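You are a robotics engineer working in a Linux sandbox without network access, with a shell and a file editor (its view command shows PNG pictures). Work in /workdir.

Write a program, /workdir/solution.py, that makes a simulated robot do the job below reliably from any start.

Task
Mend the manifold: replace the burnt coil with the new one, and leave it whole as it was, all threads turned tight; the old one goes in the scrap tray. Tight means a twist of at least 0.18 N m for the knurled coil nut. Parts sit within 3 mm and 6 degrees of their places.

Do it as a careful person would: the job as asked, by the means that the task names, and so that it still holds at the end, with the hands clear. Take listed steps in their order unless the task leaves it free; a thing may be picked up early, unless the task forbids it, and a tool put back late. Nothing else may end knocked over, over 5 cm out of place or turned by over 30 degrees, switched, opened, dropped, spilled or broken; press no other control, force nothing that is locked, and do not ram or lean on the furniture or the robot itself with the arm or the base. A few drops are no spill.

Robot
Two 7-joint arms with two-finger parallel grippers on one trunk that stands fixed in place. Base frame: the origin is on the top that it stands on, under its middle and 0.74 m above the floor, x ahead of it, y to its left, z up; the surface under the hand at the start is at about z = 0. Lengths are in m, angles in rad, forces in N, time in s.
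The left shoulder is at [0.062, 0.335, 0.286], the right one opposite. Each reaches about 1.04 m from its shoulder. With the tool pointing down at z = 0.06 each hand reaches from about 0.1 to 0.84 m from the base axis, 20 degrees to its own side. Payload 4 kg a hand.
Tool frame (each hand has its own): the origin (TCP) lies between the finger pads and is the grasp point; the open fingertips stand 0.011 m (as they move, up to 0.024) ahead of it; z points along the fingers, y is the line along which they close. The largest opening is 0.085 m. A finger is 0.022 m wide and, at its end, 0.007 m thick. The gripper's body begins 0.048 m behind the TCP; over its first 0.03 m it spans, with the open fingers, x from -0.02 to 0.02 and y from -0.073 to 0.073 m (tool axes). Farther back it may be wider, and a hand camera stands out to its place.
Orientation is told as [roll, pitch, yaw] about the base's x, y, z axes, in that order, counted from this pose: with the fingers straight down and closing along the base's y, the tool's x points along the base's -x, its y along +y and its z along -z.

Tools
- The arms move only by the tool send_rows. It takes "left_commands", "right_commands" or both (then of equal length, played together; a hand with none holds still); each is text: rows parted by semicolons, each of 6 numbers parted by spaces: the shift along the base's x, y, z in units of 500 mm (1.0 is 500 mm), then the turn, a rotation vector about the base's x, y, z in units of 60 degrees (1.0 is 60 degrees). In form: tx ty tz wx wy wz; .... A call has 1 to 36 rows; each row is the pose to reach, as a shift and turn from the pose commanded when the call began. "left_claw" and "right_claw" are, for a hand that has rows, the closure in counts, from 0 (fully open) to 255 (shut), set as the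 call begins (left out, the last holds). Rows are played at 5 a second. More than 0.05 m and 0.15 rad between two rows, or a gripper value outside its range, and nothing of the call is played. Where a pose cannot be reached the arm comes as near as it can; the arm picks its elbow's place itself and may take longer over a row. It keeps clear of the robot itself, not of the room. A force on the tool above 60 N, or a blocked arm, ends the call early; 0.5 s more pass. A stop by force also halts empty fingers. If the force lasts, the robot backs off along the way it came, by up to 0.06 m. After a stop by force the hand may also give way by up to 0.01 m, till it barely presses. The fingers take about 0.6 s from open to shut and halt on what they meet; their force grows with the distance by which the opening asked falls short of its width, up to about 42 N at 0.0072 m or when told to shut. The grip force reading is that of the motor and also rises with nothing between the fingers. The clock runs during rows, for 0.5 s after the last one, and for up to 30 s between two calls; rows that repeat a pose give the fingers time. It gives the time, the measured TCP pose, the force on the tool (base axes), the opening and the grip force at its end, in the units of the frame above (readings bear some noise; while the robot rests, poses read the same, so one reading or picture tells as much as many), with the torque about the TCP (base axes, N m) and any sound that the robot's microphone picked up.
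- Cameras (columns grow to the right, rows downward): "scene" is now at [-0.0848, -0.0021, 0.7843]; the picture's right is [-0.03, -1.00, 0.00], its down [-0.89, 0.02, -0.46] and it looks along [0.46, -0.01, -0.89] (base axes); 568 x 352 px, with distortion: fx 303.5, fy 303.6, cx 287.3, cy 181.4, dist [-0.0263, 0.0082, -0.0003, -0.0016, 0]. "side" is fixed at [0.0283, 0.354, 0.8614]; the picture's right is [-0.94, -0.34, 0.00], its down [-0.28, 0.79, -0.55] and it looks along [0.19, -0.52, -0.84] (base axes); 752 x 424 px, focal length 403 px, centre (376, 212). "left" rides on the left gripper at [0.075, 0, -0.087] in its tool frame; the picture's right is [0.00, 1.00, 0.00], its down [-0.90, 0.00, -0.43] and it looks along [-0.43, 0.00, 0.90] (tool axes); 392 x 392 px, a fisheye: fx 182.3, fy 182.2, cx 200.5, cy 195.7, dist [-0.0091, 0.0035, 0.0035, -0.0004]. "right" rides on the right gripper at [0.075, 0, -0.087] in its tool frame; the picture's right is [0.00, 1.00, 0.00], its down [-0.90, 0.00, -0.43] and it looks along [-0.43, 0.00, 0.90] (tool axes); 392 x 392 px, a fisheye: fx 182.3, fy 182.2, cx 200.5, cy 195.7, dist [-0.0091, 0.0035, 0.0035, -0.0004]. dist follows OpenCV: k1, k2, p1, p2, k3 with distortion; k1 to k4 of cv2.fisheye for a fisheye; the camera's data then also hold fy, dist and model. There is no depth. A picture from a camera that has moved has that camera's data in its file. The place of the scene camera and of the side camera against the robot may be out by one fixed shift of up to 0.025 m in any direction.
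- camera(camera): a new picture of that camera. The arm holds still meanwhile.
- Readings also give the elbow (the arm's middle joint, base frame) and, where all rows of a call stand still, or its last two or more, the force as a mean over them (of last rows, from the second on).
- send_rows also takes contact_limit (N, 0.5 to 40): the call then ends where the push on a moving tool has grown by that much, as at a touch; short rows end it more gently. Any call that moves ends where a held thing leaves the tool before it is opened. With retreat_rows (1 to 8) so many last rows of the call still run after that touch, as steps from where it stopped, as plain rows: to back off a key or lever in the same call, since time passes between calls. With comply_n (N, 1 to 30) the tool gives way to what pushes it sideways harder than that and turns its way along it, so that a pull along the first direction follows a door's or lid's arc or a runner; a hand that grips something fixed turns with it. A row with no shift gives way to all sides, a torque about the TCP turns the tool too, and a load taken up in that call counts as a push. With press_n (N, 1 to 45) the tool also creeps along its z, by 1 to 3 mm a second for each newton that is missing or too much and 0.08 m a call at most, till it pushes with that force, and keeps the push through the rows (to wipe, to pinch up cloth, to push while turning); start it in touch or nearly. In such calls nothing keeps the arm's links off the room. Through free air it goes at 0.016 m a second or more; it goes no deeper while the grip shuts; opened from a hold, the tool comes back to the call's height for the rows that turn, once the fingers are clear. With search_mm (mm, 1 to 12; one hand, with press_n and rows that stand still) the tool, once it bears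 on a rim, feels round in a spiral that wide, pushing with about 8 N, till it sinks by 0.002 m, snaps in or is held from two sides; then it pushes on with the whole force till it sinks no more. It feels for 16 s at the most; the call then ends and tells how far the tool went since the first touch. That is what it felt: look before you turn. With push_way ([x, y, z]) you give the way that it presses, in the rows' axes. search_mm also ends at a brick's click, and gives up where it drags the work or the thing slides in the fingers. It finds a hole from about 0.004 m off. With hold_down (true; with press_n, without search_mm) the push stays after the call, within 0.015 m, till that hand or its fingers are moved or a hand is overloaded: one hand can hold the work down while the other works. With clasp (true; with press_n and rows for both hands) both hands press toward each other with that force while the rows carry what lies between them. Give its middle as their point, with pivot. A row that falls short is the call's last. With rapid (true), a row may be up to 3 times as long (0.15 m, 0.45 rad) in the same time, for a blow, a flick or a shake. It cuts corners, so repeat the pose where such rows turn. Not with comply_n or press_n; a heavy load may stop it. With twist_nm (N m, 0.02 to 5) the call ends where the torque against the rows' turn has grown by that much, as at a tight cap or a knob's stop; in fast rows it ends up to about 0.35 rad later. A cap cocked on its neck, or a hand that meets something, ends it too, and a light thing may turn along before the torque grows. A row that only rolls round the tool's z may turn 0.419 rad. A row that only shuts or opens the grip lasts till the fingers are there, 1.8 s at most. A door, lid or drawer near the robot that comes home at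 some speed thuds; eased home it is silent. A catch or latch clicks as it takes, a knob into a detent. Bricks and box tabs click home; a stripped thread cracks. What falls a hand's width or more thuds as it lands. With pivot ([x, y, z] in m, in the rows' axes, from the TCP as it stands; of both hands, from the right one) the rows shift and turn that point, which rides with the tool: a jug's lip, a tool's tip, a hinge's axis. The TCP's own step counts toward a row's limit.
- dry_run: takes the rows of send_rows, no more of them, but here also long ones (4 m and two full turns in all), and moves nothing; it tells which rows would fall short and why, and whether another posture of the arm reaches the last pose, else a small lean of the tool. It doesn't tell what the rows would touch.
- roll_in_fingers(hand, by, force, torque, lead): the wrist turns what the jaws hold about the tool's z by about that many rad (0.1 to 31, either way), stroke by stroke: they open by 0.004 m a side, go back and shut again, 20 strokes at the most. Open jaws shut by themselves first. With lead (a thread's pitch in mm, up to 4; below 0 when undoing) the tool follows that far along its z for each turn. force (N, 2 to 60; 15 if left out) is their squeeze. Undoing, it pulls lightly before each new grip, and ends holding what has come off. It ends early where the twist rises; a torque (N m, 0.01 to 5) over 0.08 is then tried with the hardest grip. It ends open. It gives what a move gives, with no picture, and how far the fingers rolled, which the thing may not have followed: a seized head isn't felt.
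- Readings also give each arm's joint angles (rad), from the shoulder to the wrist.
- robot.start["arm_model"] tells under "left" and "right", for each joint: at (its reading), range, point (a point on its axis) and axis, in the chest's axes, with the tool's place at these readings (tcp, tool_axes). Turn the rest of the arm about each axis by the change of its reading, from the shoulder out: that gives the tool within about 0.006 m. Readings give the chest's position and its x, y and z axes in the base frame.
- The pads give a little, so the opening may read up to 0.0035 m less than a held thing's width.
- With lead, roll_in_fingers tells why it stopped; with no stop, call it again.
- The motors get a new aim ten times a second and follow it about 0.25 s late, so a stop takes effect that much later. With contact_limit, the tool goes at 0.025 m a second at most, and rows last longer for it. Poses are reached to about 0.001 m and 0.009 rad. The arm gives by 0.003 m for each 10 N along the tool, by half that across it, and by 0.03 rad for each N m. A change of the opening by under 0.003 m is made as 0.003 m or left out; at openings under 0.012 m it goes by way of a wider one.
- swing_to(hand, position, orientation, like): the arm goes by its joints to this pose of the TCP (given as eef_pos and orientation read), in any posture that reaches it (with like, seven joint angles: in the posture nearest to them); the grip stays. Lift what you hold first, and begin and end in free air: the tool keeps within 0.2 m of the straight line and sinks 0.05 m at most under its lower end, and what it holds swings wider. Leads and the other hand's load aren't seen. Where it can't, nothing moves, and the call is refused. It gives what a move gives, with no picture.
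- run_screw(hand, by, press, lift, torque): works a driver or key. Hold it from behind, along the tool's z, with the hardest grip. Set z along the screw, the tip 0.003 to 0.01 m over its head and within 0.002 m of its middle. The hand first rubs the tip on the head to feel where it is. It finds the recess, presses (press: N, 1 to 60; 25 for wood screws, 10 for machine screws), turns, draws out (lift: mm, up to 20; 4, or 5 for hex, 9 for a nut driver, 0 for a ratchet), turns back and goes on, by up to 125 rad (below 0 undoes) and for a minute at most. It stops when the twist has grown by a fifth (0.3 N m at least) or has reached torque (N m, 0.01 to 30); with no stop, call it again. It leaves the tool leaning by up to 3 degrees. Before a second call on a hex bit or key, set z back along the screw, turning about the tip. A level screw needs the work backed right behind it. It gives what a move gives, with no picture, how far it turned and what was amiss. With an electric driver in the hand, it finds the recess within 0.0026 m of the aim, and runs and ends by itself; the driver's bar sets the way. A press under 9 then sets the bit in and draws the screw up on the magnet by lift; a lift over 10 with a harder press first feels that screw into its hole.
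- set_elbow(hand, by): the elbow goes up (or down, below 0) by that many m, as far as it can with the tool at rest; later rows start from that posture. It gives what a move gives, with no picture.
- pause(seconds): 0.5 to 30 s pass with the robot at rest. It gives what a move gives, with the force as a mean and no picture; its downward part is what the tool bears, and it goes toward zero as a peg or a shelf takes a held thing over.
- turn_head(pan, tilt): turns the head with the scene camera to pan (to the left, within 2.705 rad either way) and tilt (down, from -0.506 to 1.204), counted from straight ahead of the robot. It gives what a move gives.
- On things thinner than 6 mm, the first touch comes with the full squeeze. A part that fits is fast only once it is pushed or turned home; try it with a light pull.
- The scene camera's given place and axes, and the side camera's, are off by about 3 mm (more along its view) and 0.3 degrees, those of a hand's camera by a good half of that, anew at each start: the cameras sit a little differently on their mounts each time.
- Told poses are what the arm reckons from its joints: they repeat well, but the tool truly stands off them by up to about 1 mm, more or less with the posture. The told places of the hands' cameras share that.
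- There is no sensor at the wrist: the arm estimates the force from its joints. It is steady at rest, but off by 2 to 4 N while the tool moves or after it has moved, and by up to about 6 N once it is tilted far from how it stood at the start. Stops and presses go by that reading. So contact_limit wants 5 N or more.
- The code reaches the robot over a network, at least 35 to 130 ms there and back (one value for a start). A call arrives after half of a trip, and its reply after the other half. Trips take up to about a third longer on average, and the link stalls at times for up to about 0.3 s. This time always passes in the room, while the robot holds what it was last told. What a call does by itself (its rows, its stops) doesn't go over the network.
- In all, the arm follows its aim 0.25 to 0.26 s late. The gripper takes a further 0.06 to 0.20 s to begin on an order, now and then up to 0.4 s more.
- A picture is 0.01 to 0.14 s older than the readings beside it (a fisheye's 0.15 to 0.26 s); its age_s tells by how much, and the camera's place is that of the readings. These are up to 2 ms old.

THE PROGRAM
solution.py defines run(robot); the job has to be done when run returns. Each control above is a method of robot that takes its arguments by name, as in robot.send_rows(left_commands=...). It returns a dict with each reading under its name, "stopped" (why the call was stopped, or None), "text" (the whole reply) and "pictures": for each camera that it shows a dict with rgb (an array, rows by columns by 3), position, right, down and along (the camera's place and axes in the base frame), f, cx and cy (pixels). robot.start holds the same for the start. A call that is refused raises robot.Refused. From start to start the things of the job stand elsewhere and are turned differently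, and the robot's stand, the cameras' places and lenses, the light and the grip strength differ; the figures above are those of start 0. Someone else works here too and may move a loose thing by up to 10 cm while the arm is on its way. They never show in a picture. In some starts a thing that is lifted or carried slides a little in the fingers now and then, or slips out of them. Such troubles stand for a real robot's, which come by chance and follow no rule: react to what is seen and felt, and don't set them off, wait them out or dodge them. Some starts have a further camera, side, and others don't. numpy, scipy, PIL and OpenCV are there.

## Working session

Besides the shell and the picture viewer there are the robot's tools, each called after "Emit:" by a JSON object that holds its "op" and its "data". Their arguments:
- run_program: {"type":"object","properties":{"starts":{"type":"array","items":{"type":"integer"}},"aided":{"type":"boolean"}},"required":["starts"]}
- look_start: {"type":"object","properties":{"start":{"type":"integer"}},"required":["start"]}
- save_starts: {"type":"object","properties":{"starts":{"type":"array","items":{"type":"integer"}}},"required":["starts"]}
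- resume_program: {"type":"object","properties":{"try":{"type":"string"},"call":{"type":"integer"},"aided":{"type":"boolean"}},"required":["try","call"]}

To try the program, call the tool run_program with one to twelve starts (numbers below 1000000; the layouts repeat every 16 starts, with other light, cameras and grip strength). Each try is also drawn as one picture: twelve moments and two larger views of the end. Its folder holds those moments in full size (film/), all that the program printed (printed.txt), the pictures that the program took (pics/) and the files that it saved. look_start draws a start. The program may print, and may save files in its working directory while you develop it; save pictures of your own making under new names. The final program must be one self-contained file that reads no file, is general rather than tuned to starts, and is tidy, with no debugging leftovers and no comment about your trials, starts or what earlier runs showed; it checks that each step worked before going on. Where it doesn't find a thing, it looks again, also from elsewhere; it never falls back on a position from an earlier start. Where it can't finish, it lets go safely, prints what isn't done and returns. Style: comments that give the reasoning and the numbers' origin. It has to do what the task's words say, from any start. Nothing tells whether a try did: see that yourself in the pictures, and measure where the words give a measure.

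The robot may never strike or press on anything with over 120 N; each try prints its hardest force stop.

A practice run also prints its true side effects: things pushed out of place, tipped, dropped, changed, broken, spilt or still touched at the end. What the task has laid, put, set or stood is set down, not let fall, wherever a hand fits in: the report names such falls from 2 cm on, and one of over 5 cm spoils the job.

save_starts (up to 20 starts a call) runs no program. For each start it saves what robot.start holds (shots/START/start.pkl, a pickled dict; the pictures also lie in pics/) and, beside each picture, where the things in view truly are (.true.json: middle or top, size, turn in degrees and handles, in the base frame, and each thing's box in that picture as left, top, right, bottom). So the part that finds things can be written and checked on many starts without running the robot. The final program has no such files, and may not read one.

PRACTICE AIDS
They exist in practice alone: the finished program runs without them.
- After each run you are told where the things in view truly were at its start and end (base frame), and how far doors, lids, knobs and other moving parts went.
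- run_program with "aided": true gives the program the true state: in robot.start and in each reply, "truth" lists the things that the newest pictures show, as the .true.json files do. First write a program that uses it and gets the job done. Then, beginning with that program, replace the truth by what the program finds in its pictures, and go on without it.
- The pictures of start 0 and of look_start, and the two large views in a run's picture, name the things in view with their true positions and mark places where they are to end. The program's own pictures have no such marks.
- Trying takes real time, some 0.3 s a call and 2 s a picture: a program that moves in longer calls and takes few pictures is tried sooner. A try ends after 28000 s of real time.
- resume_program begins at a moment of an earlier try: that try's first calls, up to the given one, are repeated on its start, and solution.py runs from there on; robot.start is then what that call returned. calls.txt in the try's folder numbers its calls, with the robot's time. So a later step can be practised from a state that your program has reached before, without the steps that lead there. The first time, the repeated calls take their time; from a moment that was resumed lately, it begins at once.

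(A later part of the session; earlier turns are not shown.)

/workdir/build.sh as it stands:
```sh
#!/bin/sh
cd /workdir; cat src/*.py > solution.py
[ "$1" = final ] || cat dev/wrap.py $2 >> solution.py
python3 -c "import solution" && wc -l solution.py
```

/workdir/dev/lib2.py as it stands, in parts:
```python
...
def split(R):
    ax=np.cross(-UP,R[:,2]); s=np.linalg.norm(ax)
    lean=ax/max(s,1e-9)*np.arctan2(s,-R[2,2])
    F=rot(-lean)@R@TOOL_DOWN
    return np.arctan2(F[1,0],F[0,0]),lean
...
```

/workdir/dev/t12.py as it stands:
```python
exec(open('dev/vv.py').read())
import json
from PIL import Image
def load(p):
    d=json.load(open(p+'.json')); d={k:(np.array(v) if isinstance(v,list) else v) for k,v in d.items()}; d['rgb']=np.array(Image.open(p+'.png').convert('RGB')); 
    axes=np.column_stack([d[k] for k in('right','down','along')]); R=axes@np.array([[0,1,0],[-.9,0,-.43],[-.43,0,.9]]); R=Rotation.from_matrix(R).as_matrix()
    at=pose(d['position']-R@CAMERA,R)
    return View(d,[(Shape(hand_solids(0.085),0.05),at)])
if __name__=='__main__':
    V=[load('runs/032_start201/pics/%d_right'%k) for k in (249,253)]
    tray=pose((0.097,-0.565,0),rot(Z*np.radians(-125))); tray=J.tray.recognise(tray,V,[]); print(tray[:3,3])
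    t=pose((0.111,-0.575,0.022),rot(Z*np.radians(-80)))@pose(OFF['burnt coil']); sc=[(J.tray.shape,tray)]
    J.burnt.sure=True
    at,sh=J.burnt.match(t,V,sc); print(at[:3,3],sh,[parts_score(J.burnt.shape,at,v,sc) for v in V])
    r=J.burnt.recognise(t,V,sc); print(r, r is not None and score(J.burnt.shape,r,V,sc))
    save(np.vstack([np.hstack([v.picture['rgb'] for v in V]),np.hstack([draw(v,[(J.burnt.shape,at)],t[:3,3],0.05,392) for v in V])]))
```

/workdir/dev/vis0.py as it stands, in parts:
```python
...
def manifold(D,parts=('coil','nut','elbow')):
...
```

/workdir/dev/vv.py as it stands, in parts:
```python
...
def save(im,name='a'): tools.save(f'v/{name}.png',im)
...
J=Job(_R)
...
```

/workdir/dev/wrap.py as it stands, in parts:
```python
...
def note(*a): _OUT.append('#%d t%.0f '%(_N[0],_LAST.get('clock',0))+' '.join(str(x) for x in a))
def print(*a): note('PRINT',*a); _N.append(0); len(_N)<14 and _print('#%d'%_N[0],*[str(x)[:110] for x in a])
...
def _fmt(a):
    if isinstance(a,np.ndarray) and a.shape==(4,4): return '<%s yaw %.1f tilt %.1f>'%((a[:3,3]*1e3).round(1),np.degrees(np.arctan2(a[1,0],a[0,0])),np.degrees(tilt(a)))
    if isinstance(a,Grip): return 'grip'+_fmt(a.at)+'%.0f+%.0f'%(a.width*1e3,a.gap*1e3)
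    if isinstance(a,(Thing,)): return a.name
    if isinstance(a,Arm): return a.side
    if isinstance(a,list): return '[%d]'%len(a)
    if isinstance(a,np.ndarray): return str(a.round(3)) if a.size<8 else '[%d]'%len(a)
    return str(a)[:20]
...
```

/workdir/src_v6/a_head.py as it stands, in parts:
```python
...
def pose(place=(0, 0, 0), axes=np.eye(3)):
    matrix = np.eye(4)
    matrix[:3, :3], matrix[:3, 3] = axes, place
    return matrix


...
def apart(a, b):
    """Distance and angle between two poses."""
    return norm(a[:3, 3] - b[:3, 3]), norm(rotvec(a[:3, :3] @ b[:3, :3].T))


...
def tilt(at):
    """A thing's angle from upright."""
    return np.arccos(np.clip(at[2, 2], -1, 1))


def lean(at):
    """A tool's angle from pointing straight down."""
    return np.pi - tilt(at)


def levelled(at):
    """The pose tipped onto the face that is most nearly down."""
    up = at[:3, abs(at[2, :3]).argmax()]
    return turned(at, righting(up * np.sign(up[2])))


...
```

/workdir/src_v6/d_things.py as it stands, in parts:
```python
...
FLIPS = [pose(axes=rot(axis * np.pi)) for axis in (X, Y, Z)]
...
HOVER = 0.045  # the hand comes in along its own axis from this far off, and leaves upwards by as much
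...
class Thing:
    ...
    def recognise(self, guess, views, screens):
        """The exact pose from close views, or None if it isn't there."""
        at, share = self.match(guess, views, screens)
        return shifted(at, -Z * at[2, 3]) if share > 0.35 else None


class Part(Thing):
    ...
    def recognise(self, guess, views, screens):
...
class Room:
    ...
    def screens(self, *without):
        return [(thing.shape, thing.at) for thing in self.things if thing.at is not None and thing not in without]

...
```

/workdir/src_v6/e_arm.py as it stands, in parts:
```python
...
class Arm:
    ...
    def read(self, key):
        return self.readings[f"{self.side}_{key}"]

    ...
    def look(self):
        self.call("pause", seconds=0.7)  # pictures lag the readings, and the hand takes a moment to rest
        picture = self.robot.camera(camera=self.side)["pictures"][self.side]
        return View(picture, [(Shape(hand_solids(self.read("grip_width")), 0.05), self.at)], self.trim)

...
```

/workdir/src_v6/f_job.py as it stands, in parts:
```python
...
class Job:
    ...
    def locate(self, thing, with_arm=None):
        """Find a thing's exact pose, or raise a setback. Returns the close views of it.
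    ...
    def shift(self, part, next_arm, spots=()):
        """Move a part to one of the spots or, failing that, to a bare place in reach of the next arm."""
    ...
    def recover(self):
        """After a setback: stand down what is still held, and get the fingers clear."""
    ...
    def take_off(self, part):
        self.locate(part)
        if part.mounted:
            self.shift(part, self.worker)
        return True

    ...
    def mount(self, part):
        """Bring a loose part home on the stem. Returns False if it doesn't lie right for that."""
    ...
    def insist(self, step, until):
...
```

Emit:
{"op": "run_program", "data": {"starts": [17777], "aided": true}}

```text
start 17777: the program ran to its end; ended at 697 s after 381 calls; force stops 0; side effects: none; picture: runs/039_start17777/film.png
truly, at the start (base frame, m): manifold base middle [0.164, 0.083, 0.052], turned -109.0 degrees; new coil middle [0.232, 0.331, 0.026], turned -58.0 degrees; blue coil middle [0.149, 0.044, 0.06], turned -109.0 degrees; knurled coil nut middle [0.178, 0.123, 0.084], turned -109.0 degrees; drain elbow middle [0.185, 0.12, 0.103], turned -109.0 degrees; knurled coil nut middle [0.15, 0.044, 0.084], turned -109.0 degrees; drain elbow middle [0.157, 0.041, 0.103], turned -109.0 degrees; burnt coil middle [0.176, 0.123, 0.06], turned -109.0 degrees; scrap top [0.198, -0.159, 0.004], turned -101.0 degrees; manifold leaflet middle [0.466, -0.061, 0.133], turned -93.0 degrees; scrap tray middle [0.198, -0.159, 0.015], turned -101.0 degrees; panel dial middle [0.279, 0.52, 0.017], turned -90.0 degrees; spare coil board middle [0.208, 0.274, 0.004], turned -80.0 degrees; display bezel middle [0.319, 0.555, 0.013], turned -90.0 degrees; trim ring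 middle [0.231, 0.52, 0.018], turned -90.0 degrees; panel dial rack middle [0.271, 0.555, 0.009], turned -90.0 degrees
truly, at the end (base frame, m): manifold base middle [0.164, 0.083, 0.052], turned -109.0 degrees; new coil middle [0.176, 0.123, 0.06], turned -110.0 degrees; blue coil middle [0.149, 0.044, 0.06], turned -109.0 degrees; knurled coil nut middle [0.178, 0.123, 0.083], turned 2.0 degrees; drain elbow middle [0.185, 0.121, 0.103], turned -109.0 degrees; knurled coil nut middle [0.15, 0.044, 0.083], turned -132.0 degrees; drain elbow middle [0.157, 0.041, 0.103], turned -109.0 degrees; burnt coil middle [0.202, -0.13, 0.022], turned -109.0 degrees; scrap top [0.198, -0.156, 0.004], turned -101.0 degrees; scrap tray middle [0.198, -0.156, 0.015], turned -101.0 degrees; manifold leaflet middle [0.466, -0.061, 0.133], turned -93.0 degrees
#41 Setback: the held thing left the tool
#41 The elbow has slipped out of the fingers.
#234 The nut is home after 6.2 turns and bears 0.27, then 0.31 N m.
#285 The other nut bears 0.50 N m.
#294 The manifold is mended.
```

```bash
cd /workdir; cp final_036.py solution.py; cat > dev/t21.py <<'E'
import sys,json,glob
import numpy as np,cv2
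from PIL import Image
run=sys.argv[1]; ks=sys.argv[2].split(',')
T=[]
for k in ks:
    f=glob.glob(f'runs/{run}/pics/{int(k):03d}_*.png')[0]
    im=np.array(Image.open(f).convert('RGB'))[110:330,86:306].copy(); d=json.load(open(f[:-3]+'json'))
    im=cv2.resize(im,(256,256),interpolation=cv2.INTER_CUBIC)
    cv2.putText(im,k+' %.2f %.2f %.2f'%tuple(d['position']),(4,16),0,0.5,(255,255,0),2); T.append(im)
while len(T)%5: T.append(T[0]*0)
Image.fromarray(np.vstack([np.hstack(T[i:i+5]) for i in range(0,len(T),5)])).save('v/t21.png')
E
python3 dev/t21.py 038_start17777 251,255,261,276,280,284,288,293,297,303,314,318,322,327,331,335,342,350,365,369; awk '$4=="camera"{printf "%s@%s ", $1, $2}' runs/038_start17777/calls.txt
```

```text
11@26.5 15@30.7 23@69.9 27@75.5 31@84.5 35@88.6 39@95.3 43@101.0 51@107.4 66@127.7 70@133.4 78@139.0 128@263.9 132@270.6 136@275.4 140@281.0 147@286.5 154@298.3 164@308.9 168@315.5 172@320.6 176@326.2 180@330.4 184@336.1 192@355.7 200@365.9 210@383.9 214@389.5 218@393.9 222@399.6 228@404.0 242@420.6 246@426.3 250@429.8 254@434.7 258@449.9 262@455.5 268@465.0 278@475.9 282@481.6 286@491.7 290@496.6 294@508.4 298@514.0 304@525.2 312@536.5 326@559.8 330@565.4 334@569.2 338@574.0 342@584.1 346@590.7 352@601.6 361@612.5 432@811.6 436@817.3 444@822.2 496@944.8 500@950.4 504@954.4 508@960.0 514@964.4 523@980.4 540@1010.9 544@1016.6 548@1020.7 552@1026.4 562@1033.0 581@1055.6 585@1061.3 591@1073.7 599@1086.4 616@1117.2 620@1122.8 624@1127.0 628@1132.7 636@1138.5 654@1165.6 658@1171.3 666@1185.7 683@1207.4 687@1213.0 696@1228.1 
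```

View /workdir/v/t21.png

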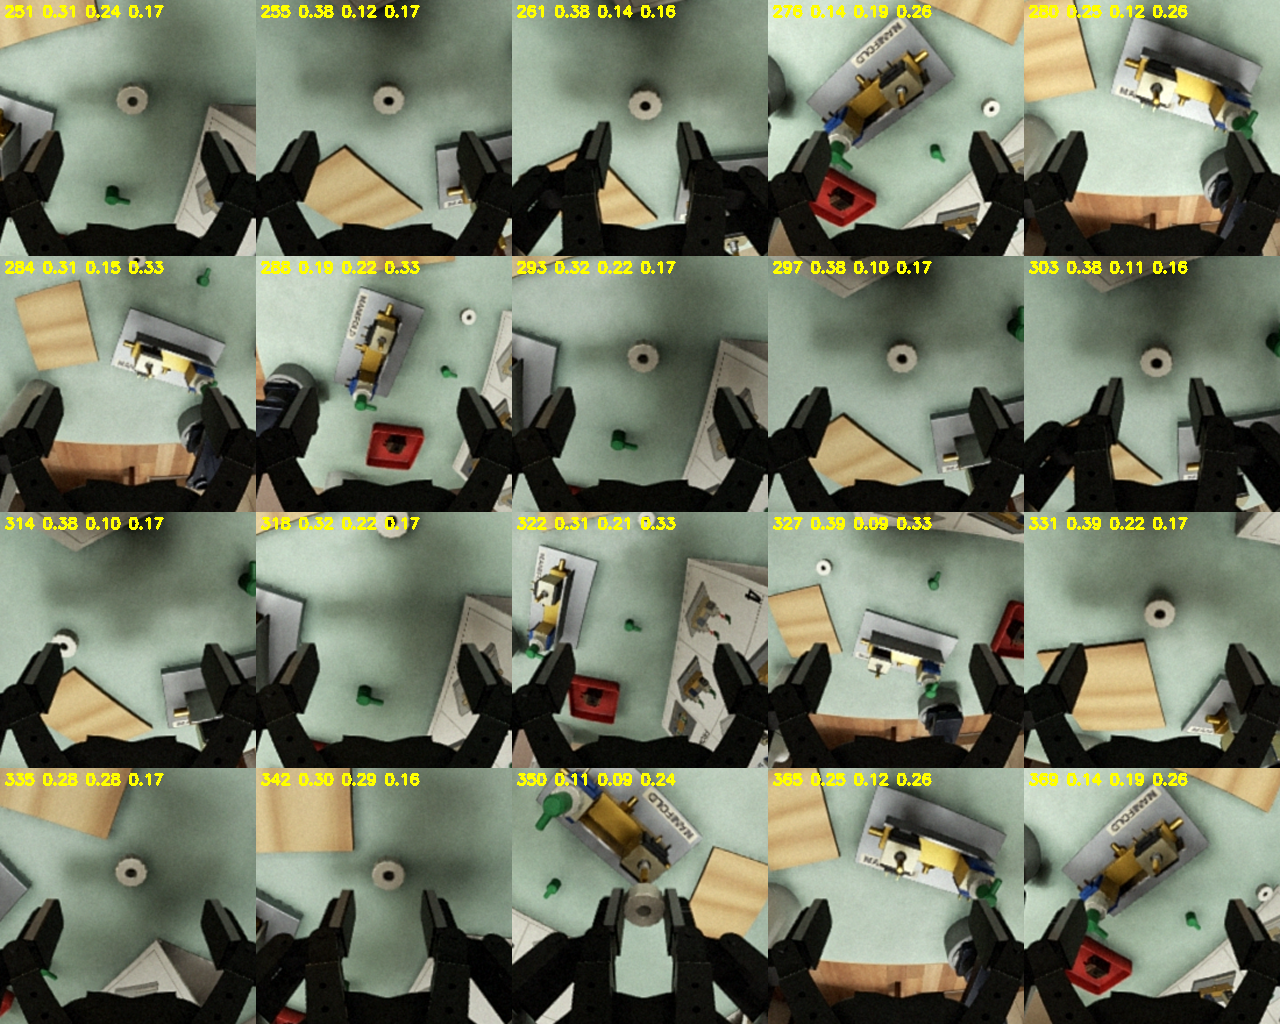

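```bash
cd /workdir; python3 dev/t21.py 038_start17777 373,377,382,386,392,401,478,482,490,544,548,553,557,563,572,590,594,598,602,612,631,636,642,650,668,672,676,680,688,706,710,719,736,740,749; sed -n '312,332p;361,440p' runs/038_start17777/calls.txt | awk '{printf "%s:%s:%s ", $1,$2,substr($4,1,4)}'
```

```text
312:536.5:came 313:542.6:send 314:544.6:send 315:544.8:dry_ 316:544.9:dry_ 317:544.9:dry_ 318:552.1:send 319:553.5:send 320:553.5:dry_ 321:554.9:send 322:556.6:send 323:556.8:dry_ 324:558.5:send 325:559.8:paus 326:559.8:came 327:560.0:dry_ 328:564.1:send 329:565.4:paus 330:565.4:came 331:566.4:dry_ 332:567.9:send 361:612.5:came 362:618.2:send 363:619.6:send 364:620.3:send 365:620.4:dry_ 366:620.4:dry_ 367:621.6:send 368:623.1:send 369:630.9:send 370:632.0:send 371:633.4:send 372:634.9:send 373:640.1:send 374:641.7:send 375:648.0:send 376:649.4:send 377:650.9:send 378:656.3:send 379:657.0:send 380:658.6:send 381:665.8:send 382:667.1:send 383:668.6:send 384:674.2:send 385:675.7:send 386:681.7:send 387:683.0:send 388:684.4:send 389:689.9:send 390:690.7:send 391:692.2:send 392:698.2:send 393:699.5:send 394:701.3:send 395:706.9:send 396:708.4:send 397:714.8:send 398:716.1:send 399:717.9:send 400:723.5:send 401:725.0:send 402:731.0:send 403:732.3:send 404:733.7:send 405:739.4:send 406:741.0:send 407:750.1:send 408:751.5:send 409:752.9:send 410:758.7:send 411:760.2:send 412:767.0:send 413:768.3:send 414:769.7:send 415:775.2:send 416:776.6:send 417:782.5:send 418:783.9:send 419:785.2:send 420:790.8:send 421:792.4:send 422:801.9:send 423:803.3:send 424:804.8:send 425:806.2:send 426:806.2:dry_ 427:807.6:send 428:808.9:send 429:809.0:dry_ 430:810.4:send 431:811.6:paus 432:811.6:came 433:811.8:dry_ 434:816.0:send 435:817.2:paus 436:817.3:came 437:818.3:dry_ 438:818.3:dry_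 439:818.4:dry_ 440:819.9:send 
```

View /workdir/v/t21.png

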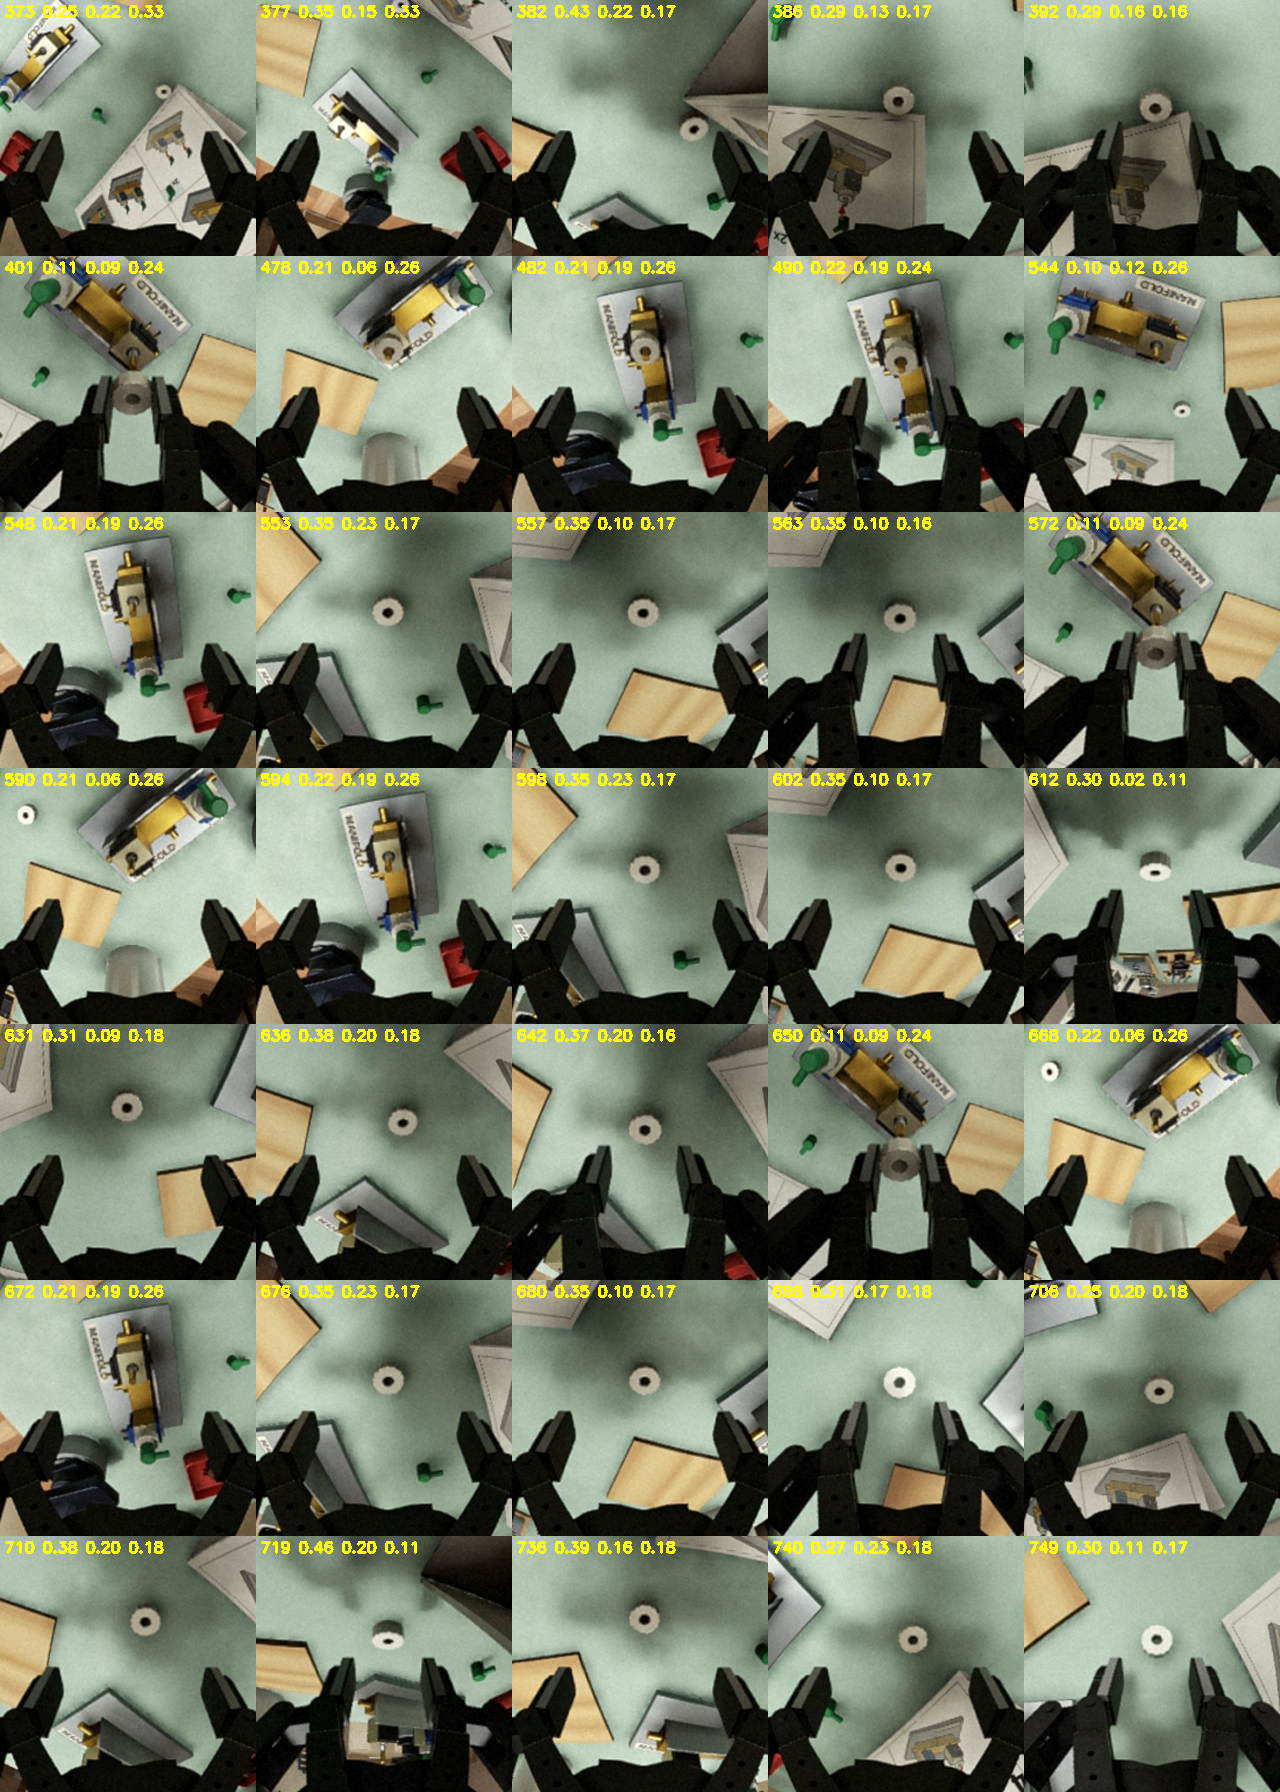

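```bash
cd /workdir; cat > dev/t22.py <<'E'
import glob
exec(open('dev/t12.py').read().split("if __name__")[0])
run='038_start17777'
def L(k): return load(glob.glob(f'runs/{run}/pics/{k:03d}_*.png')[0][:-4])
for k in (612,688,719,749):
    at=L(k).screens[0][1]; print(k,(at@pose(Z*HOVER))[:3,3].round(4),'lean',np.degrees(lean(at)).round(1),'z',at[:3,2].round(2))
for ks,g in (((598,602),(0.3,0.16)),((631,636),(0.3,0.16)),((676,680),(0.3,0.16)),((706,710),(0.3,0.16)),((736,740),(0.3,0.16))):
    V=[L(k) for k in ks]; J.nut.sure=False
    r=J.nut.recognise(pose((*g,0.006)),V,[]); print(ks,None if r is None else (r[:3,3].round(4),np.degrees(tilt(r)).round(0)))
T=[]
for k in (251,255,612,719,350,401,572,650):
    im=np.array(Image.open(glob.glob(f'runs/{run}/pics/{k:03d}_*.png')[0]).convert('RGB'))
    y=232 if k in(350,401,572,650) else 198
    T.append(cv2.resize(im[y-30:y+30,170:230],(300,300),interpolation=cv2.INTER_CUBIC))
Image.fromarray(np.vstack([np.hstack(T[:4]),np.hstack(T[4:])])).save('v/t22.png')
E
python3 dev/t22.py; ls dev; grep -l "FLIPS\|upside" dev/*.py; grep -l "upside down" runs/*/printed.txt runs/*/out.txt
```

```text
612 [0.31   0.1522 0.0281] lean 29.9 z [ 0.03  0.5  -0.87]
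688 [0.3068 0.1717 0.0284] lean 29.9 z [ 0.2  -0.45 -0.87]
719 [0.336  0.1603 0.0282] lean 29.9 z [-0.48 -0.14 -0.87]
749 [0.3173 0.1503 0.027 ] lean 45.0 z [ 0.33  0.62 -0.71]
(598, 602) (array([0.3115, 0.162 , 0.0067]), np.float64(0.0))
(631, 636) (array([0.3165, 0.151 , 0.0064]), np.float64(0.0))
(676, 680) (array([0.3116, 0.1627, 0.0064]), np.float64(0.0))
(706, 710) (array([0.3203, 0.1595, 0.0165]), np.float64(0.0))
(736, 740) (array([ 0.3188,  0.1627, -0.0023]), np.float64(20.0))
drop.py
drop2.py
elb.py
events.py
f.sh
fit3.py
fit4.py
fit5.py
fitman.py
fitman2.py
genlay.py
inhand.pkl
lay.py
lib0.py
lib1.py
lib2.py
m.sh
man.pkl
man3.pkl
mkset.py
mkset3.py
o.sh
oth.py
p1.py
p10.py
p11.py
p12.py
p13.py
p14.py
p15.py
p16.py
p2.py
p3.py
p4.py
p5.py
p6.py
p7.py
p8.py
p9.py
paints.pkl
paints.py
probe.py
set2.pkl
set3.pkl
sub.py
surveys.pkl
t1.py
t10.py
t11.py
t12.py
t13.py
t2.py
t20.py
t21.py
t22.py
t3.py
t4.py
t5.py
t6.py
t7.py
t8.py
t9.py
t_cal.py
t_free.py
t_glob.py
t_log.py
t_part.py
t_room.py
t_six.py
tones.pkl
trims.pkl
trims0.00001.pkl
trims10.pkl
unused.py
v1.py
v2.py
v3.py
v4.py
v5.py
v6.py
v7.py
v8.py
v9.py
vis0.py
vv.py
wrap.py
runs/038_start17777/printed.txt
```

View /workdir/v/t22.png

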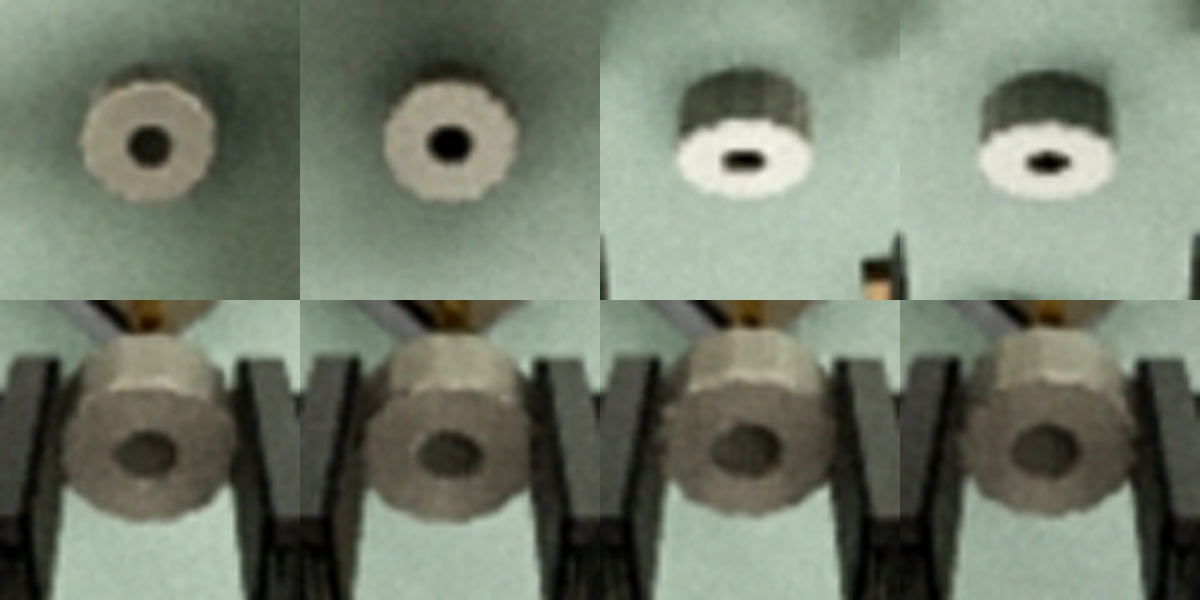

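```bash
cd /workdir; cat > dev/nut1.py <<'E'

# ---- experiment: turning the nut over
_CAP=800
def _nut_truth(J,arm=None):
    if arm: arm.look()
    T=[t for t in (_SHOTS[-1]['truth'] or []) if t['name']=='knurled coil nut']
    if not T: return None
    return min(T,key=lambda t:norm(np.array(t['centre'])-J.nut.at[:3,3]))
def _say(tag,t): note('NUT',tag,None if t is None else (np.round(np.array(t['centre'])*1e3).tolist(),'tilt',t['tilt'],'yaw',t['yaw']))
_V={'short':(0,),'on':False}
def _stances(self,part,grip,f=Job.stances):
    for cost,axes in f(self,part,grip):
        if part is self.nut and _V['on']:
            s=apart(pose(axes=axes),levelled(pose(axes=axes)))[1]
            if not any(abs(s-x)<0.02 for x in _V['short']): continue
        yield cost,axes
Job.stances=_stances
def _let_go(self,arm,f=Job.let_go):
    if not(_V['on'] and arm.hold): return f(self,arm)
    note('NUT release lean %.0f'%np.degrees(lean(arm.at)),'believed',_fmt(arm.at@arm.hold.at),'F',arm.read('contact_force'),'tool z',arm.at[:3,2].round(2))
    self.nut.at=arm.at@arm.hold.at
    _say('down',_nut_truth(self,arm))
    rise=arm.rise
    def r(*a):
        _say('open',_nut_truth(self,arm)); rise(*a)
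    arm.rise=r
    try: f(self,arm)
    finally: del arm.rise
Job.let_go=_let_go
def _run(self):
    self.insist(self.survey,3000); self.insist(lambda:self.take_off(self.elbow),3000); self.insist(lambda:self.take_off(self.nut),3000)
    nut=self.nut; grips=list(nut.grips); tested=False
    k=int(abs(self.manifold.at[1,3])*1000)
    variants=[(45,(0,)),(30,(0.26,)),(45,(0,)),(30,(0,))]
    while True:
        try:
            _V['on']=False
            if self.setbacks: self.recover()
            if self.jolted: self.locate(self.manifold)
            self.locate(nut); t=_nut_truth(self); _say('found '+_fmt(nut.at),t)
            flat=abs(nut.at[2,2])>0.9
            if nut.mounted: self.shift(nut,self.worker); continue
            if flat and t and t['tilt']>170 and not tested:
                tested=True; nut.grips=grips
                if nut.at[2,2]<0: nut.at=nut.at@FLIPS[0]
                self.tighten=lambda arm,start:(note('NUT took the thread upside down',arm.at[2,3]-start[2,3]))
                self.mount(nut); continue
            if flat:
                if nut.at[2,2]>0: nut.at=nut.at@FLIPS[0]
                k+=1; a,_V['short']=variants[k%4]; note('NUT variant',a,_V['short'])
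                nut.grips=[g for g in grips if abs(np.degrees(lean(nut.at@g.at))-a)<5]
            else:
                nut.grips=grips; _V['short']=(0,0.26,0.45); note('NUT second')
            _V['on']=True
            self.shift(nut,self.worker)
        except (Setback,self.robot.Refused) as e:
            note('NUT setback',e); self.setbacks+=1
            if self.setbacks>6: return
Job.run=_run
E
./build.sh dev dev/nut1.py
```

```text
1755 solution.py
```

Emit:
{"op": "run_program", "data": {"starts": [1,2,3,4,6,8], "aided": true}}

```text
start 1: the program ran to its end; ended at 804 s after 565 calls; force stops 0; side effects: none; picture: runs/040_start1/film.png
truly, at the start (base frame, m): manifold base middle [0.164, 0.083, 0.052], turned -109.0 degrees; new coil middle [0.232, 0.331, 0.026], turned -58.0 degrees; blue coil middle [0.149, 0.044, 0.06], turned -109.0 degrees; knurled coil nut middle [0.178, 0.123, 0.084], turned -109.0 degrees; drain elbow middle [0.185, 0.12, 0.103], turned -109.0 degrees; knurled coil nut middle [0.15, 0.044, 0.084], turned -109.0 degrees; drain elbow middle [0.157, 0.041, 0.103], turned -109.0 degrees; burnt coil middle [0.176, 0.123, 0.06], turned -109.0 degrees; scrap top [0.198, -0.159, 0.004], turned -101.0 degrees; manifold leaflet middle [0.466, -0.061, 0.133], turned -93.0 degrees; display bezel middle [0.319, 0.555, 0.013], turned -90.0 degrees; panel dial middle [0.279, 0.52, 0.017], turned -90.0 degrees; fascia middle [0.391, 0.65, 0.02], turned -90.0 degrees; scrap tray middle [0.198, -0.159, 0.015], turned -101.0 degrees; panel dial rack middle [0.271, 0.555, 0.009], turned -90.0 degrees; panel dial middle [0.279, 0.59, 0.017], turned -90.0 degrees
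truly, at the end (base frame, m): manifold base middle [0.164, 0.083, 0.052], turned -109.0 degrees; new coil middle [0.232, 0.331, 0.026], turned -58.0 degrees; blue coil middle [0.149, 0.044, 0.06], turned -109.0 degrees; knurled coil nut middle [0.316, 0.162, 0.007], turned 41.0 degrees; drain elbow middle [0.295, 0.035, 0.01], turned -109.0 degrees; knurled coil nut middle [0.15, 0.044, 0.084], turned -109.0 degrees; drain elbow middle [0.157, 0.041, 0.103], turned -109.0 degrees; burnt coil middle [0.176, 0.124, 0.06], turned -109.0 degrees; scrap top [0.198, -0.159, 0.004], turned -101.0 degrees; manifold leaflet middle [0.466, -0.061, 0.133], turned -93.0 degrees
CAPPED

start 2: the program ran to its end; ended at 801 s after 642 calls; force stops 0; side effects: none; picture: runs/040_start2/film.png
truly, at the start (base frame, m): manifold base middle [0.236, -0.311, 0.052], turned -70.0 degrees; new coil middle [0.145, -0.11, 0.026], turned -29.0 degrees; blue coil middle [0.248, -0.351, 0.06], turned -70.0 degrees; knurled coil nut middle [0.222, -0.271, 0.084], turned -70.0 degrees; drain elbow middle [0.228, -0.269, 0.103], turned -70.0 degrees; knurled coil nut middle [0.25, -0.35, 0.084], turned -70.0 degrees; drain elbow middle [0.257, -0.348, 0.103], turned -70.0 degrees; burnt coil middle [0.22, -0.272, 0.06], turned -70.0 degrees; scrap top [0.107, -0.577, 0.004], turned -69.0 degrees; manifold leaflet middle [0.486, -0.419, 0.133], turned -90.0 degrees; scrap tray middle [0.107, -0.577, 0.015], turned -69.0 degrees; panel dial middle [0.279, 0.12, 0.017], turned -90.0 degrees; display bezel middle [0.319, 0.155, 0.013], turned -90.0 degrees
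truly, at the end (base frame, m): manifold base middle [0.236, -0.311, 0.052], turned -70.0 degrees; new coil middle [0.145, -0.11, 0.026], turned -29.0 degrees; blue coil middle [0.248, -0.351, 0.06], turned -70.0 degrees; knurled coil nut middle [0.332, -0.094, 0.007], turned -126.0 degrees; drain elbow middle [0.338, -0.167, 0.01], turned -70.0 degrees; knurled coil nut middle [0.25, -0.35, 0.084], turned -70.0 degrees; drain elbow middle [0.257, -0.348, 0.103], turned -70.0 degrees; burnt coil middle [0.22, -0.272, 0.06], turned -70.0 degrees; scrap top [0.107, -0.577, 0.004], turned -69.0 degrees; spare coil board middle [0.178, -0.124, 0.004], turned -80.0 degrees; panel dial middle [0.279, 0.12, 0.017], turned -90.0 degrees; display bezel middle [0.319, 0.155, 0.013], turned -90.0 degrees; trim ring middle [0.231, 0.12, 0.018], turned -90.0 degrees; panel dial rack middle [0.271, 0.155, 0.009], turned -90.0 degrees; panel dial middle [0.279, 0.19, 0.017], turned -90.0 degrees; trim ring middle [0.231, 0.19, 0.018], turned -90.0 degrees
CAPPED

start 3: the program ran to its end; ended at 805 s after 560 calls; force stops 0; side effects: none; picture: runs/040_start3/film.png
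truly, at the start (base frame, m): manifold base middle [0.171, 0.043, 0.052], turned -74.0 degrees; new coil middle [0.161, 0.298, 0.026], turned 95.0 degrees; blue coil middle [0.181, 0.002, 0.06], turned -74.0 degrees; knurled coil nut middle [0.16, 0.083, 0.084], turned -74.0 degrees; drain elbow middle [0.166, 0.085, 0.103], turned -74.0 degrees; knurled coil nut middle [0.182, 0.003, 0.084], turned -74.0 degrees; drain elbow middle [0.189, 0.004, 0.103], turned -74.0 degrees; burnt coil middle [0.158, 0.083, 0.06], turned -74.0 degrees; scrap top [0.194, -0.172, 0.004], turned -121.0 degrees; manifold leaflet middle [0.487, 0.054, 0.133], turned -106.0 degrees; scrap tray middle [0.194, -0.172, 0.015], turned -121.0 degrees; spare coil board middle [0.218, 0.281, 0.004], turned -54.0 degrees; panel dial middle [0.279, 0.52, 0.017], turned -90.0 degrees; display bezel middle [0.319, 0.555, 0.013], turned -90.0 degrees; trim ring middle [0.231, 0.52, 0.018], turned -90.0 degrees
truly, at the end (base frame, m): manifold base middle [0.171, 0.043, 0.052], turned -74.0 degrees; new coil middle [0.161, 0.298, 0.026], turned 95.0 degrees; blue coil middle [0.181, 0.002, 0.06], turned -74.0 degrees; knurled coil nut middle [0.325, 0.199, 0.007], turned -41.0 degrees; drain elbow middle [0.305, 0.129, 0.01], turned -75.0 degrees; knurled coil nut middle [0.183, 0.003, 0.084], turned -74.0 degrees; drain elbow middle [0.189, 0.005, 0.103], turned -74.0 degrees; burnt coil middle [0.158, 0.083, 0.06], turned -74.0 degrees; scrap top [0.194, -0.172, 0.004], turned -121.0 degrees; manifold leaflet middle [0.487, 0.054, 0.133], turned -106.0 degrees
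CAPPED

start 4: the program ran to its end; ended at 803 s after 529 calls; force stops 0; side effects: none; picture: runs/040_start4/film.png
truly, at the start (base frame, m): manifold base middle [0.266, 0.08, 0.052], turned -105.0 degrees; new coil middle [0.178, 0.214, 0.02], turned 15.0 degrees; blue coil middle [0.253, 0.04, 0.06], turned -105.0 degrees; knurled coil nut middle [0.277, 0.121, 0.084], turned -105.0 degrees; drain elbow middle [0.284, 0.119, 0.103], turned -105.0 degrees; knurled coil nut middle [0.255, 0.04, 0.084], turned -105.0 degrees; drain elbow middle [0.262, 0.038, 0.103], turned -105.0 degrees; burnt coil middle [0.275, 0.121, 0.06], turned -105.0 degrees; scrap top [0.206, -0.148, 0.004], turned -74.0 degrees; manifold leaflet middle [0.501, 0.1, 0.133], turned -80.0 degrees; scrap tray middle [0.206, -0.148, 0.015], turned -74.0 degrees; spare coil board middle [0.214, 0.29, 0.004], turned -97.0 degrees
truly, at the end (base frame, m): manifold base middle [0.266, 0.081, 0.052], turned -105.0 degrees; new coil middle [0.178, 0.214, 0.02], turned 15.0 degrees; blue coil middle [0.253, 0.041, 0.06], turned -105.0 degrees; knurled coil nut middle [0.345, -0.078, 0.007], turned -47.0 degrees; drain elbow middle [0.16, 0.112, 0.01], turned -105.0 degrees; knurled coil nut middle [0.255, 0.04, 0.084], turned -105.0 degrees; drain elbow middle [0.262, 0.038, 0.103], turned -105.0 degrees; burnt coil middle [0.275, 0.122, 0.06], turned -105.0 degrees; scrap top [0.206, -0.148, 0.004], turned -74.0 degrees; scrap tray middle [0.206, -0.148, 0.015], turned -74.0 degrees; manifold leaflet middle [0.501, 0.1, 0.133], turned -80.0 degrees; spare coil board middle [0.214, 0.29, 0.004], turned -97.0 degrees
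CAPPED

start 6: the program ran to its end; ended at 804 s after 582 calls; force stops 0; side effects: none; picture: runs/040_start6/film.png
truly, at the start (base frame, m): manifold base middle [0.265, -0.027, 0.052], turned -84.0 degrees; new coil middle [0.238, 0.147, 0.018], turned -97.0 degrees; blue coil middle [0.267, -0.069, 0.06], turned -84.0 degrees; knurled coil nut middle [0.26, 0.015, 0.084], turned -84.0 degrees; drain elbow middle [0.267, 0.016, 0.103], turned -84.0 degrees; knurled coil nut middle [0.269, -0.069, 0.084], turned -84.0 degrees; drain elbow middle [0.276, -0.068, 0.103], turned -84.0 degrees; burnt coil middle [0.258, 0.015, 0.06], turned -84.0 degrees; scrap top [0.209, -0.249, 0.004], turned -93.0 degrees; manifold leaflet middle [0.493, -0.006, 0.133], turned -94.0 degrees; scrap tray middle [0.209, -0.249, 0.015], turned -93.0 degrees; panel dial middle [0.279, 0.42, 0.017], turned -90.0 degrees; spare coil board middle [0.096, 0.169, 0.004], turned -61.0 degrees
truly, at the end (base frame, m): manifold base middle [0.265, -0.027, 0.052], turned -84.0 degrees; new coil middle [0.238, 0.147, 0.018], turned -97.0 degrees; blue coil middle [0.267, -0.069, 0.06], turned -84.0 degrees; knurled coil nut middle [0.32, 0.211, 0.007], turned -109.0 degrees; drain elbow middle [0.155, -0.036, 0.01], turned -84.0 degrees; knurled coil nut middle [0.269, -0.069, 0.084], turned -84.0 degrees; drain elbow middle [0.276, -0.068, 0.103], turned -84.0 degrees; burnt coil middle [0.258, 0.015, 0.06], turned -84.0 degrees; scrap top [0.209, -0.249, 0.004], turned -93.0 degrees
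CAPPED

start 8: the program ran to its end; ended at 810 s after 603 calls; force stops 0; side effects: none; picture: runs/040_start8/film.png
truly, at the start (base frame, m): manifold base middle [0.218, -0.032, 0.052], turned -54.0 degrees; new coil middle [0.176, 0.16, 0.026], turned 69.0 degrees; blue coil middle [0.241, -0.067, 0.06], turned -54.0 degrees; knurled coil nut middle [0.194, 0.003, 0.084], turned -54.0 degrees; drain elbow middle [0.2, 0.007, 0.103], turned -54.0 degrees; knurled coil nut middle [0.243, -0.066, 0.084], turned -54.0 degrees; drain elbow middle [0.249, -0.062, 0.103], turned -54.0 degrees; burnt coil middle [0.192, 0.001, 0.06], turned -54.0 degrees; scrap top [0.23, -0.259, 0.004], turned -112.0 degrees; manifold leaflet middle [0.442, -0.054, 0.133], turned -90.0 degrees; scrap tray middle [0.23, -0.259, 0.015], turned -112.0 degrees; panel dial middle [0.279, 0.42, 0.017], turned -90.0 degrees; spare coil board middle [0.099, 0.192, 0.004], turned -81.0 degrees
truly, at the end (base frame, m): manifold base middle [0.218, -0.032, 0.052], turned -54.0 degrees; new coil middle [0.176, 0.16, 0.026], turned 69.0 degrees; blue coil middle [0.241, -0.067, 0.06], turned -54.0 degrees; knurled coil nut middle [0.284, 0.198, 0.007], turned 145.0 degrees; drain elbow middle [0.271, 0.118, 0.01], turned -55.0 degrees; knurled coil nut middle [0.243, -0.066, 0.084], turned -54.0 degrees; drain elbow middle [0.249, -0.062, 0.103], turned -54.0 degrees; burnt coil middle [0.192, 0.001, 0.06], turned -54.0 degrees; scrap top [0.23, -0.259, 0.004], turned -112.0 degrees; brown button middle [0.243, 0.84, 0.019], turned -90.0 degrees
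CAPPED
```

```bash
cd /workdir; cp final_036.py solution.py; for s in 1 2 3; do echo "== $s"; grep NUT runs/040_start$s/out.txt | sed -E 's/^#[0-9]+ t[0-9]+ NUT //; s/\.0//g; s/  +/ /g; s/believed <\[[^]]*\] yaw [-0-9.]+ /b /; s/tool z.*//; s/found <\[[^]]*\] yaw [-0-9.]+ /found /; s/, .yaw., -?[0-9]+//; s/[(),\x27]//g' | tr '\n' '|' | sed 's/|variant/\nvariant/g; s/|second/\n   second/g; s/|setback/\n   setback/g'; echo; done
```

```text
== 1
found tilt 0> [318 162 7] tilt 0
variant 45 0|release lean 45 b tilt 179.7> F [0.7 -0.9 0.7] |down [316 161 7] tilt 0|open [316 161 7] tilt 0|found tilt 180> [316 161 7] tilt 0
variant 30 0.26
   setback no hand can get at the nut|found tilt 180> [316 161 7] tilt 0
variant 45 0|release lean 45 b tilt 179.9> F [1.1 -2 0.1] |down [316 161 7] tilt 0|open [316 161 7] tilt 0|found tilt 180> [316 161 7] tilt 0
variant 30 0
   setback no hand can get at the nut|found tilt 180> [316 161 7] tilt 0
variant 45 0|release lean 45 b tilt 179.8> F [-0.2 -2 0.1] |down [316 162 7] tilt 0|open [316 162 7] tilt 0|found tilt 180> [316 162 7] tilt 0
variant 30 0.26
   setback no hand can get at the nut|found tilt 180> [316 162 7] tilt 0
variant 45 0|release lean 45 b tilt 179.7> F [1.5 -2.1 -0.3] |down [316 162 7] tilt 0|open [316 162 7] tilt 0|found tilt 180> [316 162 7] tilt 0
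variant 30 0
   setback no hand can get at the nut|found tilt 180> [316 162 7] tilt 0
variant 45 0|release lean 45 b tilt 179.8> F [1.7 -1.9 1.3] |down [317 161 7] tilt 0|open [317 161 7] tilt 0|found tilt 180> [317 161 7] tilt 0
variant 30 0.26
   setback no hand can get at the nut|found tilt 180> [317 161 7] tilt 0
variant 45 0|release lean 45 b tilt 179.8> F [1.3 -1.3 -0.2] |down [316 162 7] tilt 0|open [316 162 7] tilt 0|found tilt 180> [316 162 7] tilt 0
variant 30 0|
== 2
found tilt 0> [331 -94 7] tilt 0
variant 45 0|release lean 45 b tilt 179.7> F [1 1 2.2] |down [332 -94 7] tilt 0|open [332 -94 7] tilt 0|found tilt 180> [332 -94 7] tilt 0
variant 30 0.26
   setback no hand can get at the nut|found tilt 180> [332 -94 7] tilt 0
variant 45 0|release lean 45 b tilt 179.8> F [-0.1 0.7 2.8] |down [332 -94 7] tilt 0|open [332 -94 7] tilt 0|found tilt 180> [332 -94 7] tilt 0
variant 30 0
   setback no hand can get at the nut|found tilt 180> [332 -94 7] tilt 0
variant 45 0|release lean 45 b tilt 179.7> F [0.2 -1.3 2.2] |down [332 -94 7] tilt 0|open [332 -94 7] tilt 0|found tilt 180> [332 -94 7] tilt 0
variant 30 0.26
   setback no hand can get at the nut|found tilt 180> [332 -94 7] tilt 0
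variant 45 0|release lean 45 b tilt 179.8> F [-0.4 -1.6 3.3] |down [332 -94 7] tilt 0|open [332 -94 7] tilt 0|found tilt 180> [332 -94 7] tilt 0
variant 30 0
   setback no hand can get at the nut|found tilt 180> [332 -94 7] tilt 0
variant 45 0|release lean 45 b tilt 179.8> F [-1.1 -0.1 2] |down [332 -94 7] tilt 0|open [332 -94 7] tilt 0|found tilt 180> [332 -94 7] tilt 0
variant 30 0.26
   setback no hand can get at the nut|found tilt 180> [332 -94 7] tilt 0
variant 45 0|release lean 45 b tilt 179.9> F [0 -0.7 0.7] |down [332 -94 7] tilt 0|open [332 -94 7] tilt 0|found tilt 180> [332 -94 7] tilt 0
variant 30 0
   setback no hand can get at the nut|found tilt 180> [332 -94 7] tilt 0
variant 45 0|
== 3
found tilt 0> [304 54 7] tilt 0
variant 45 0|release lean 45 b tilt 179.7> F [0.1 2.2 0.4] |down [326 199 7] tilt 0|open [326 199 7] tilt 0|found tilt 180> [326 199 7] tilt 0
variant 30 0
   setback no hand can get at the nut|found tilt 180> [326 199 7] tilt 0
variant 45 0|release lean 45 b tilt 179.9> F [0.1 0.7 2.4] |down [324 197 7] tilt 0|open [324 197 7] tilt 0|found tilt 180> [324 197 7] tilt 0
variant 30 0.26
   setback no hand can get at the nut|found tilt 180> [324 197 7] tilt 0
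variant 45 0|release lean 45 b tilt 179.9> F [1.5 0 4.8] |down [324 198 7] tilt 0|open [324 198 7] tilt 0|found tilt 180> [324 198 7] tilt 0
variant 30 0
   setback no hand can get at the nut|found tilt 180> [324 198 7] tilt 0
variant 45 0|release lean 45 b tilt 179.6> F [0.7 0.9 3.4] |down [324 199 7] tilt 1|open [324 199 7] tilt 0|found tilt 180> [324 199 7] tilt 0
variant 30 0.26
   setback no hand can get at the nut|found tilt 180> [324 199 7] tilt 0
variant 45 0|release lean 45 b tilt 180> F [2 1.1 4.7] |down [324 199 7] tilt 1|open [324 199 7] tilt 0|found tilt 180> [324 199 7] tilt 0
variant 30 0
   setback no hand can get at the nut|found tilt 180> [324 199 7] tilt 0
variant 45 0|release lean 45 b tilt 179.5> F [0 0 2.5] |down [324 199 7] tilt 1|open [325 199 7] tilt 0|found tilt 180> [325 199 7] tilt 0
variant 30 0.26|
```

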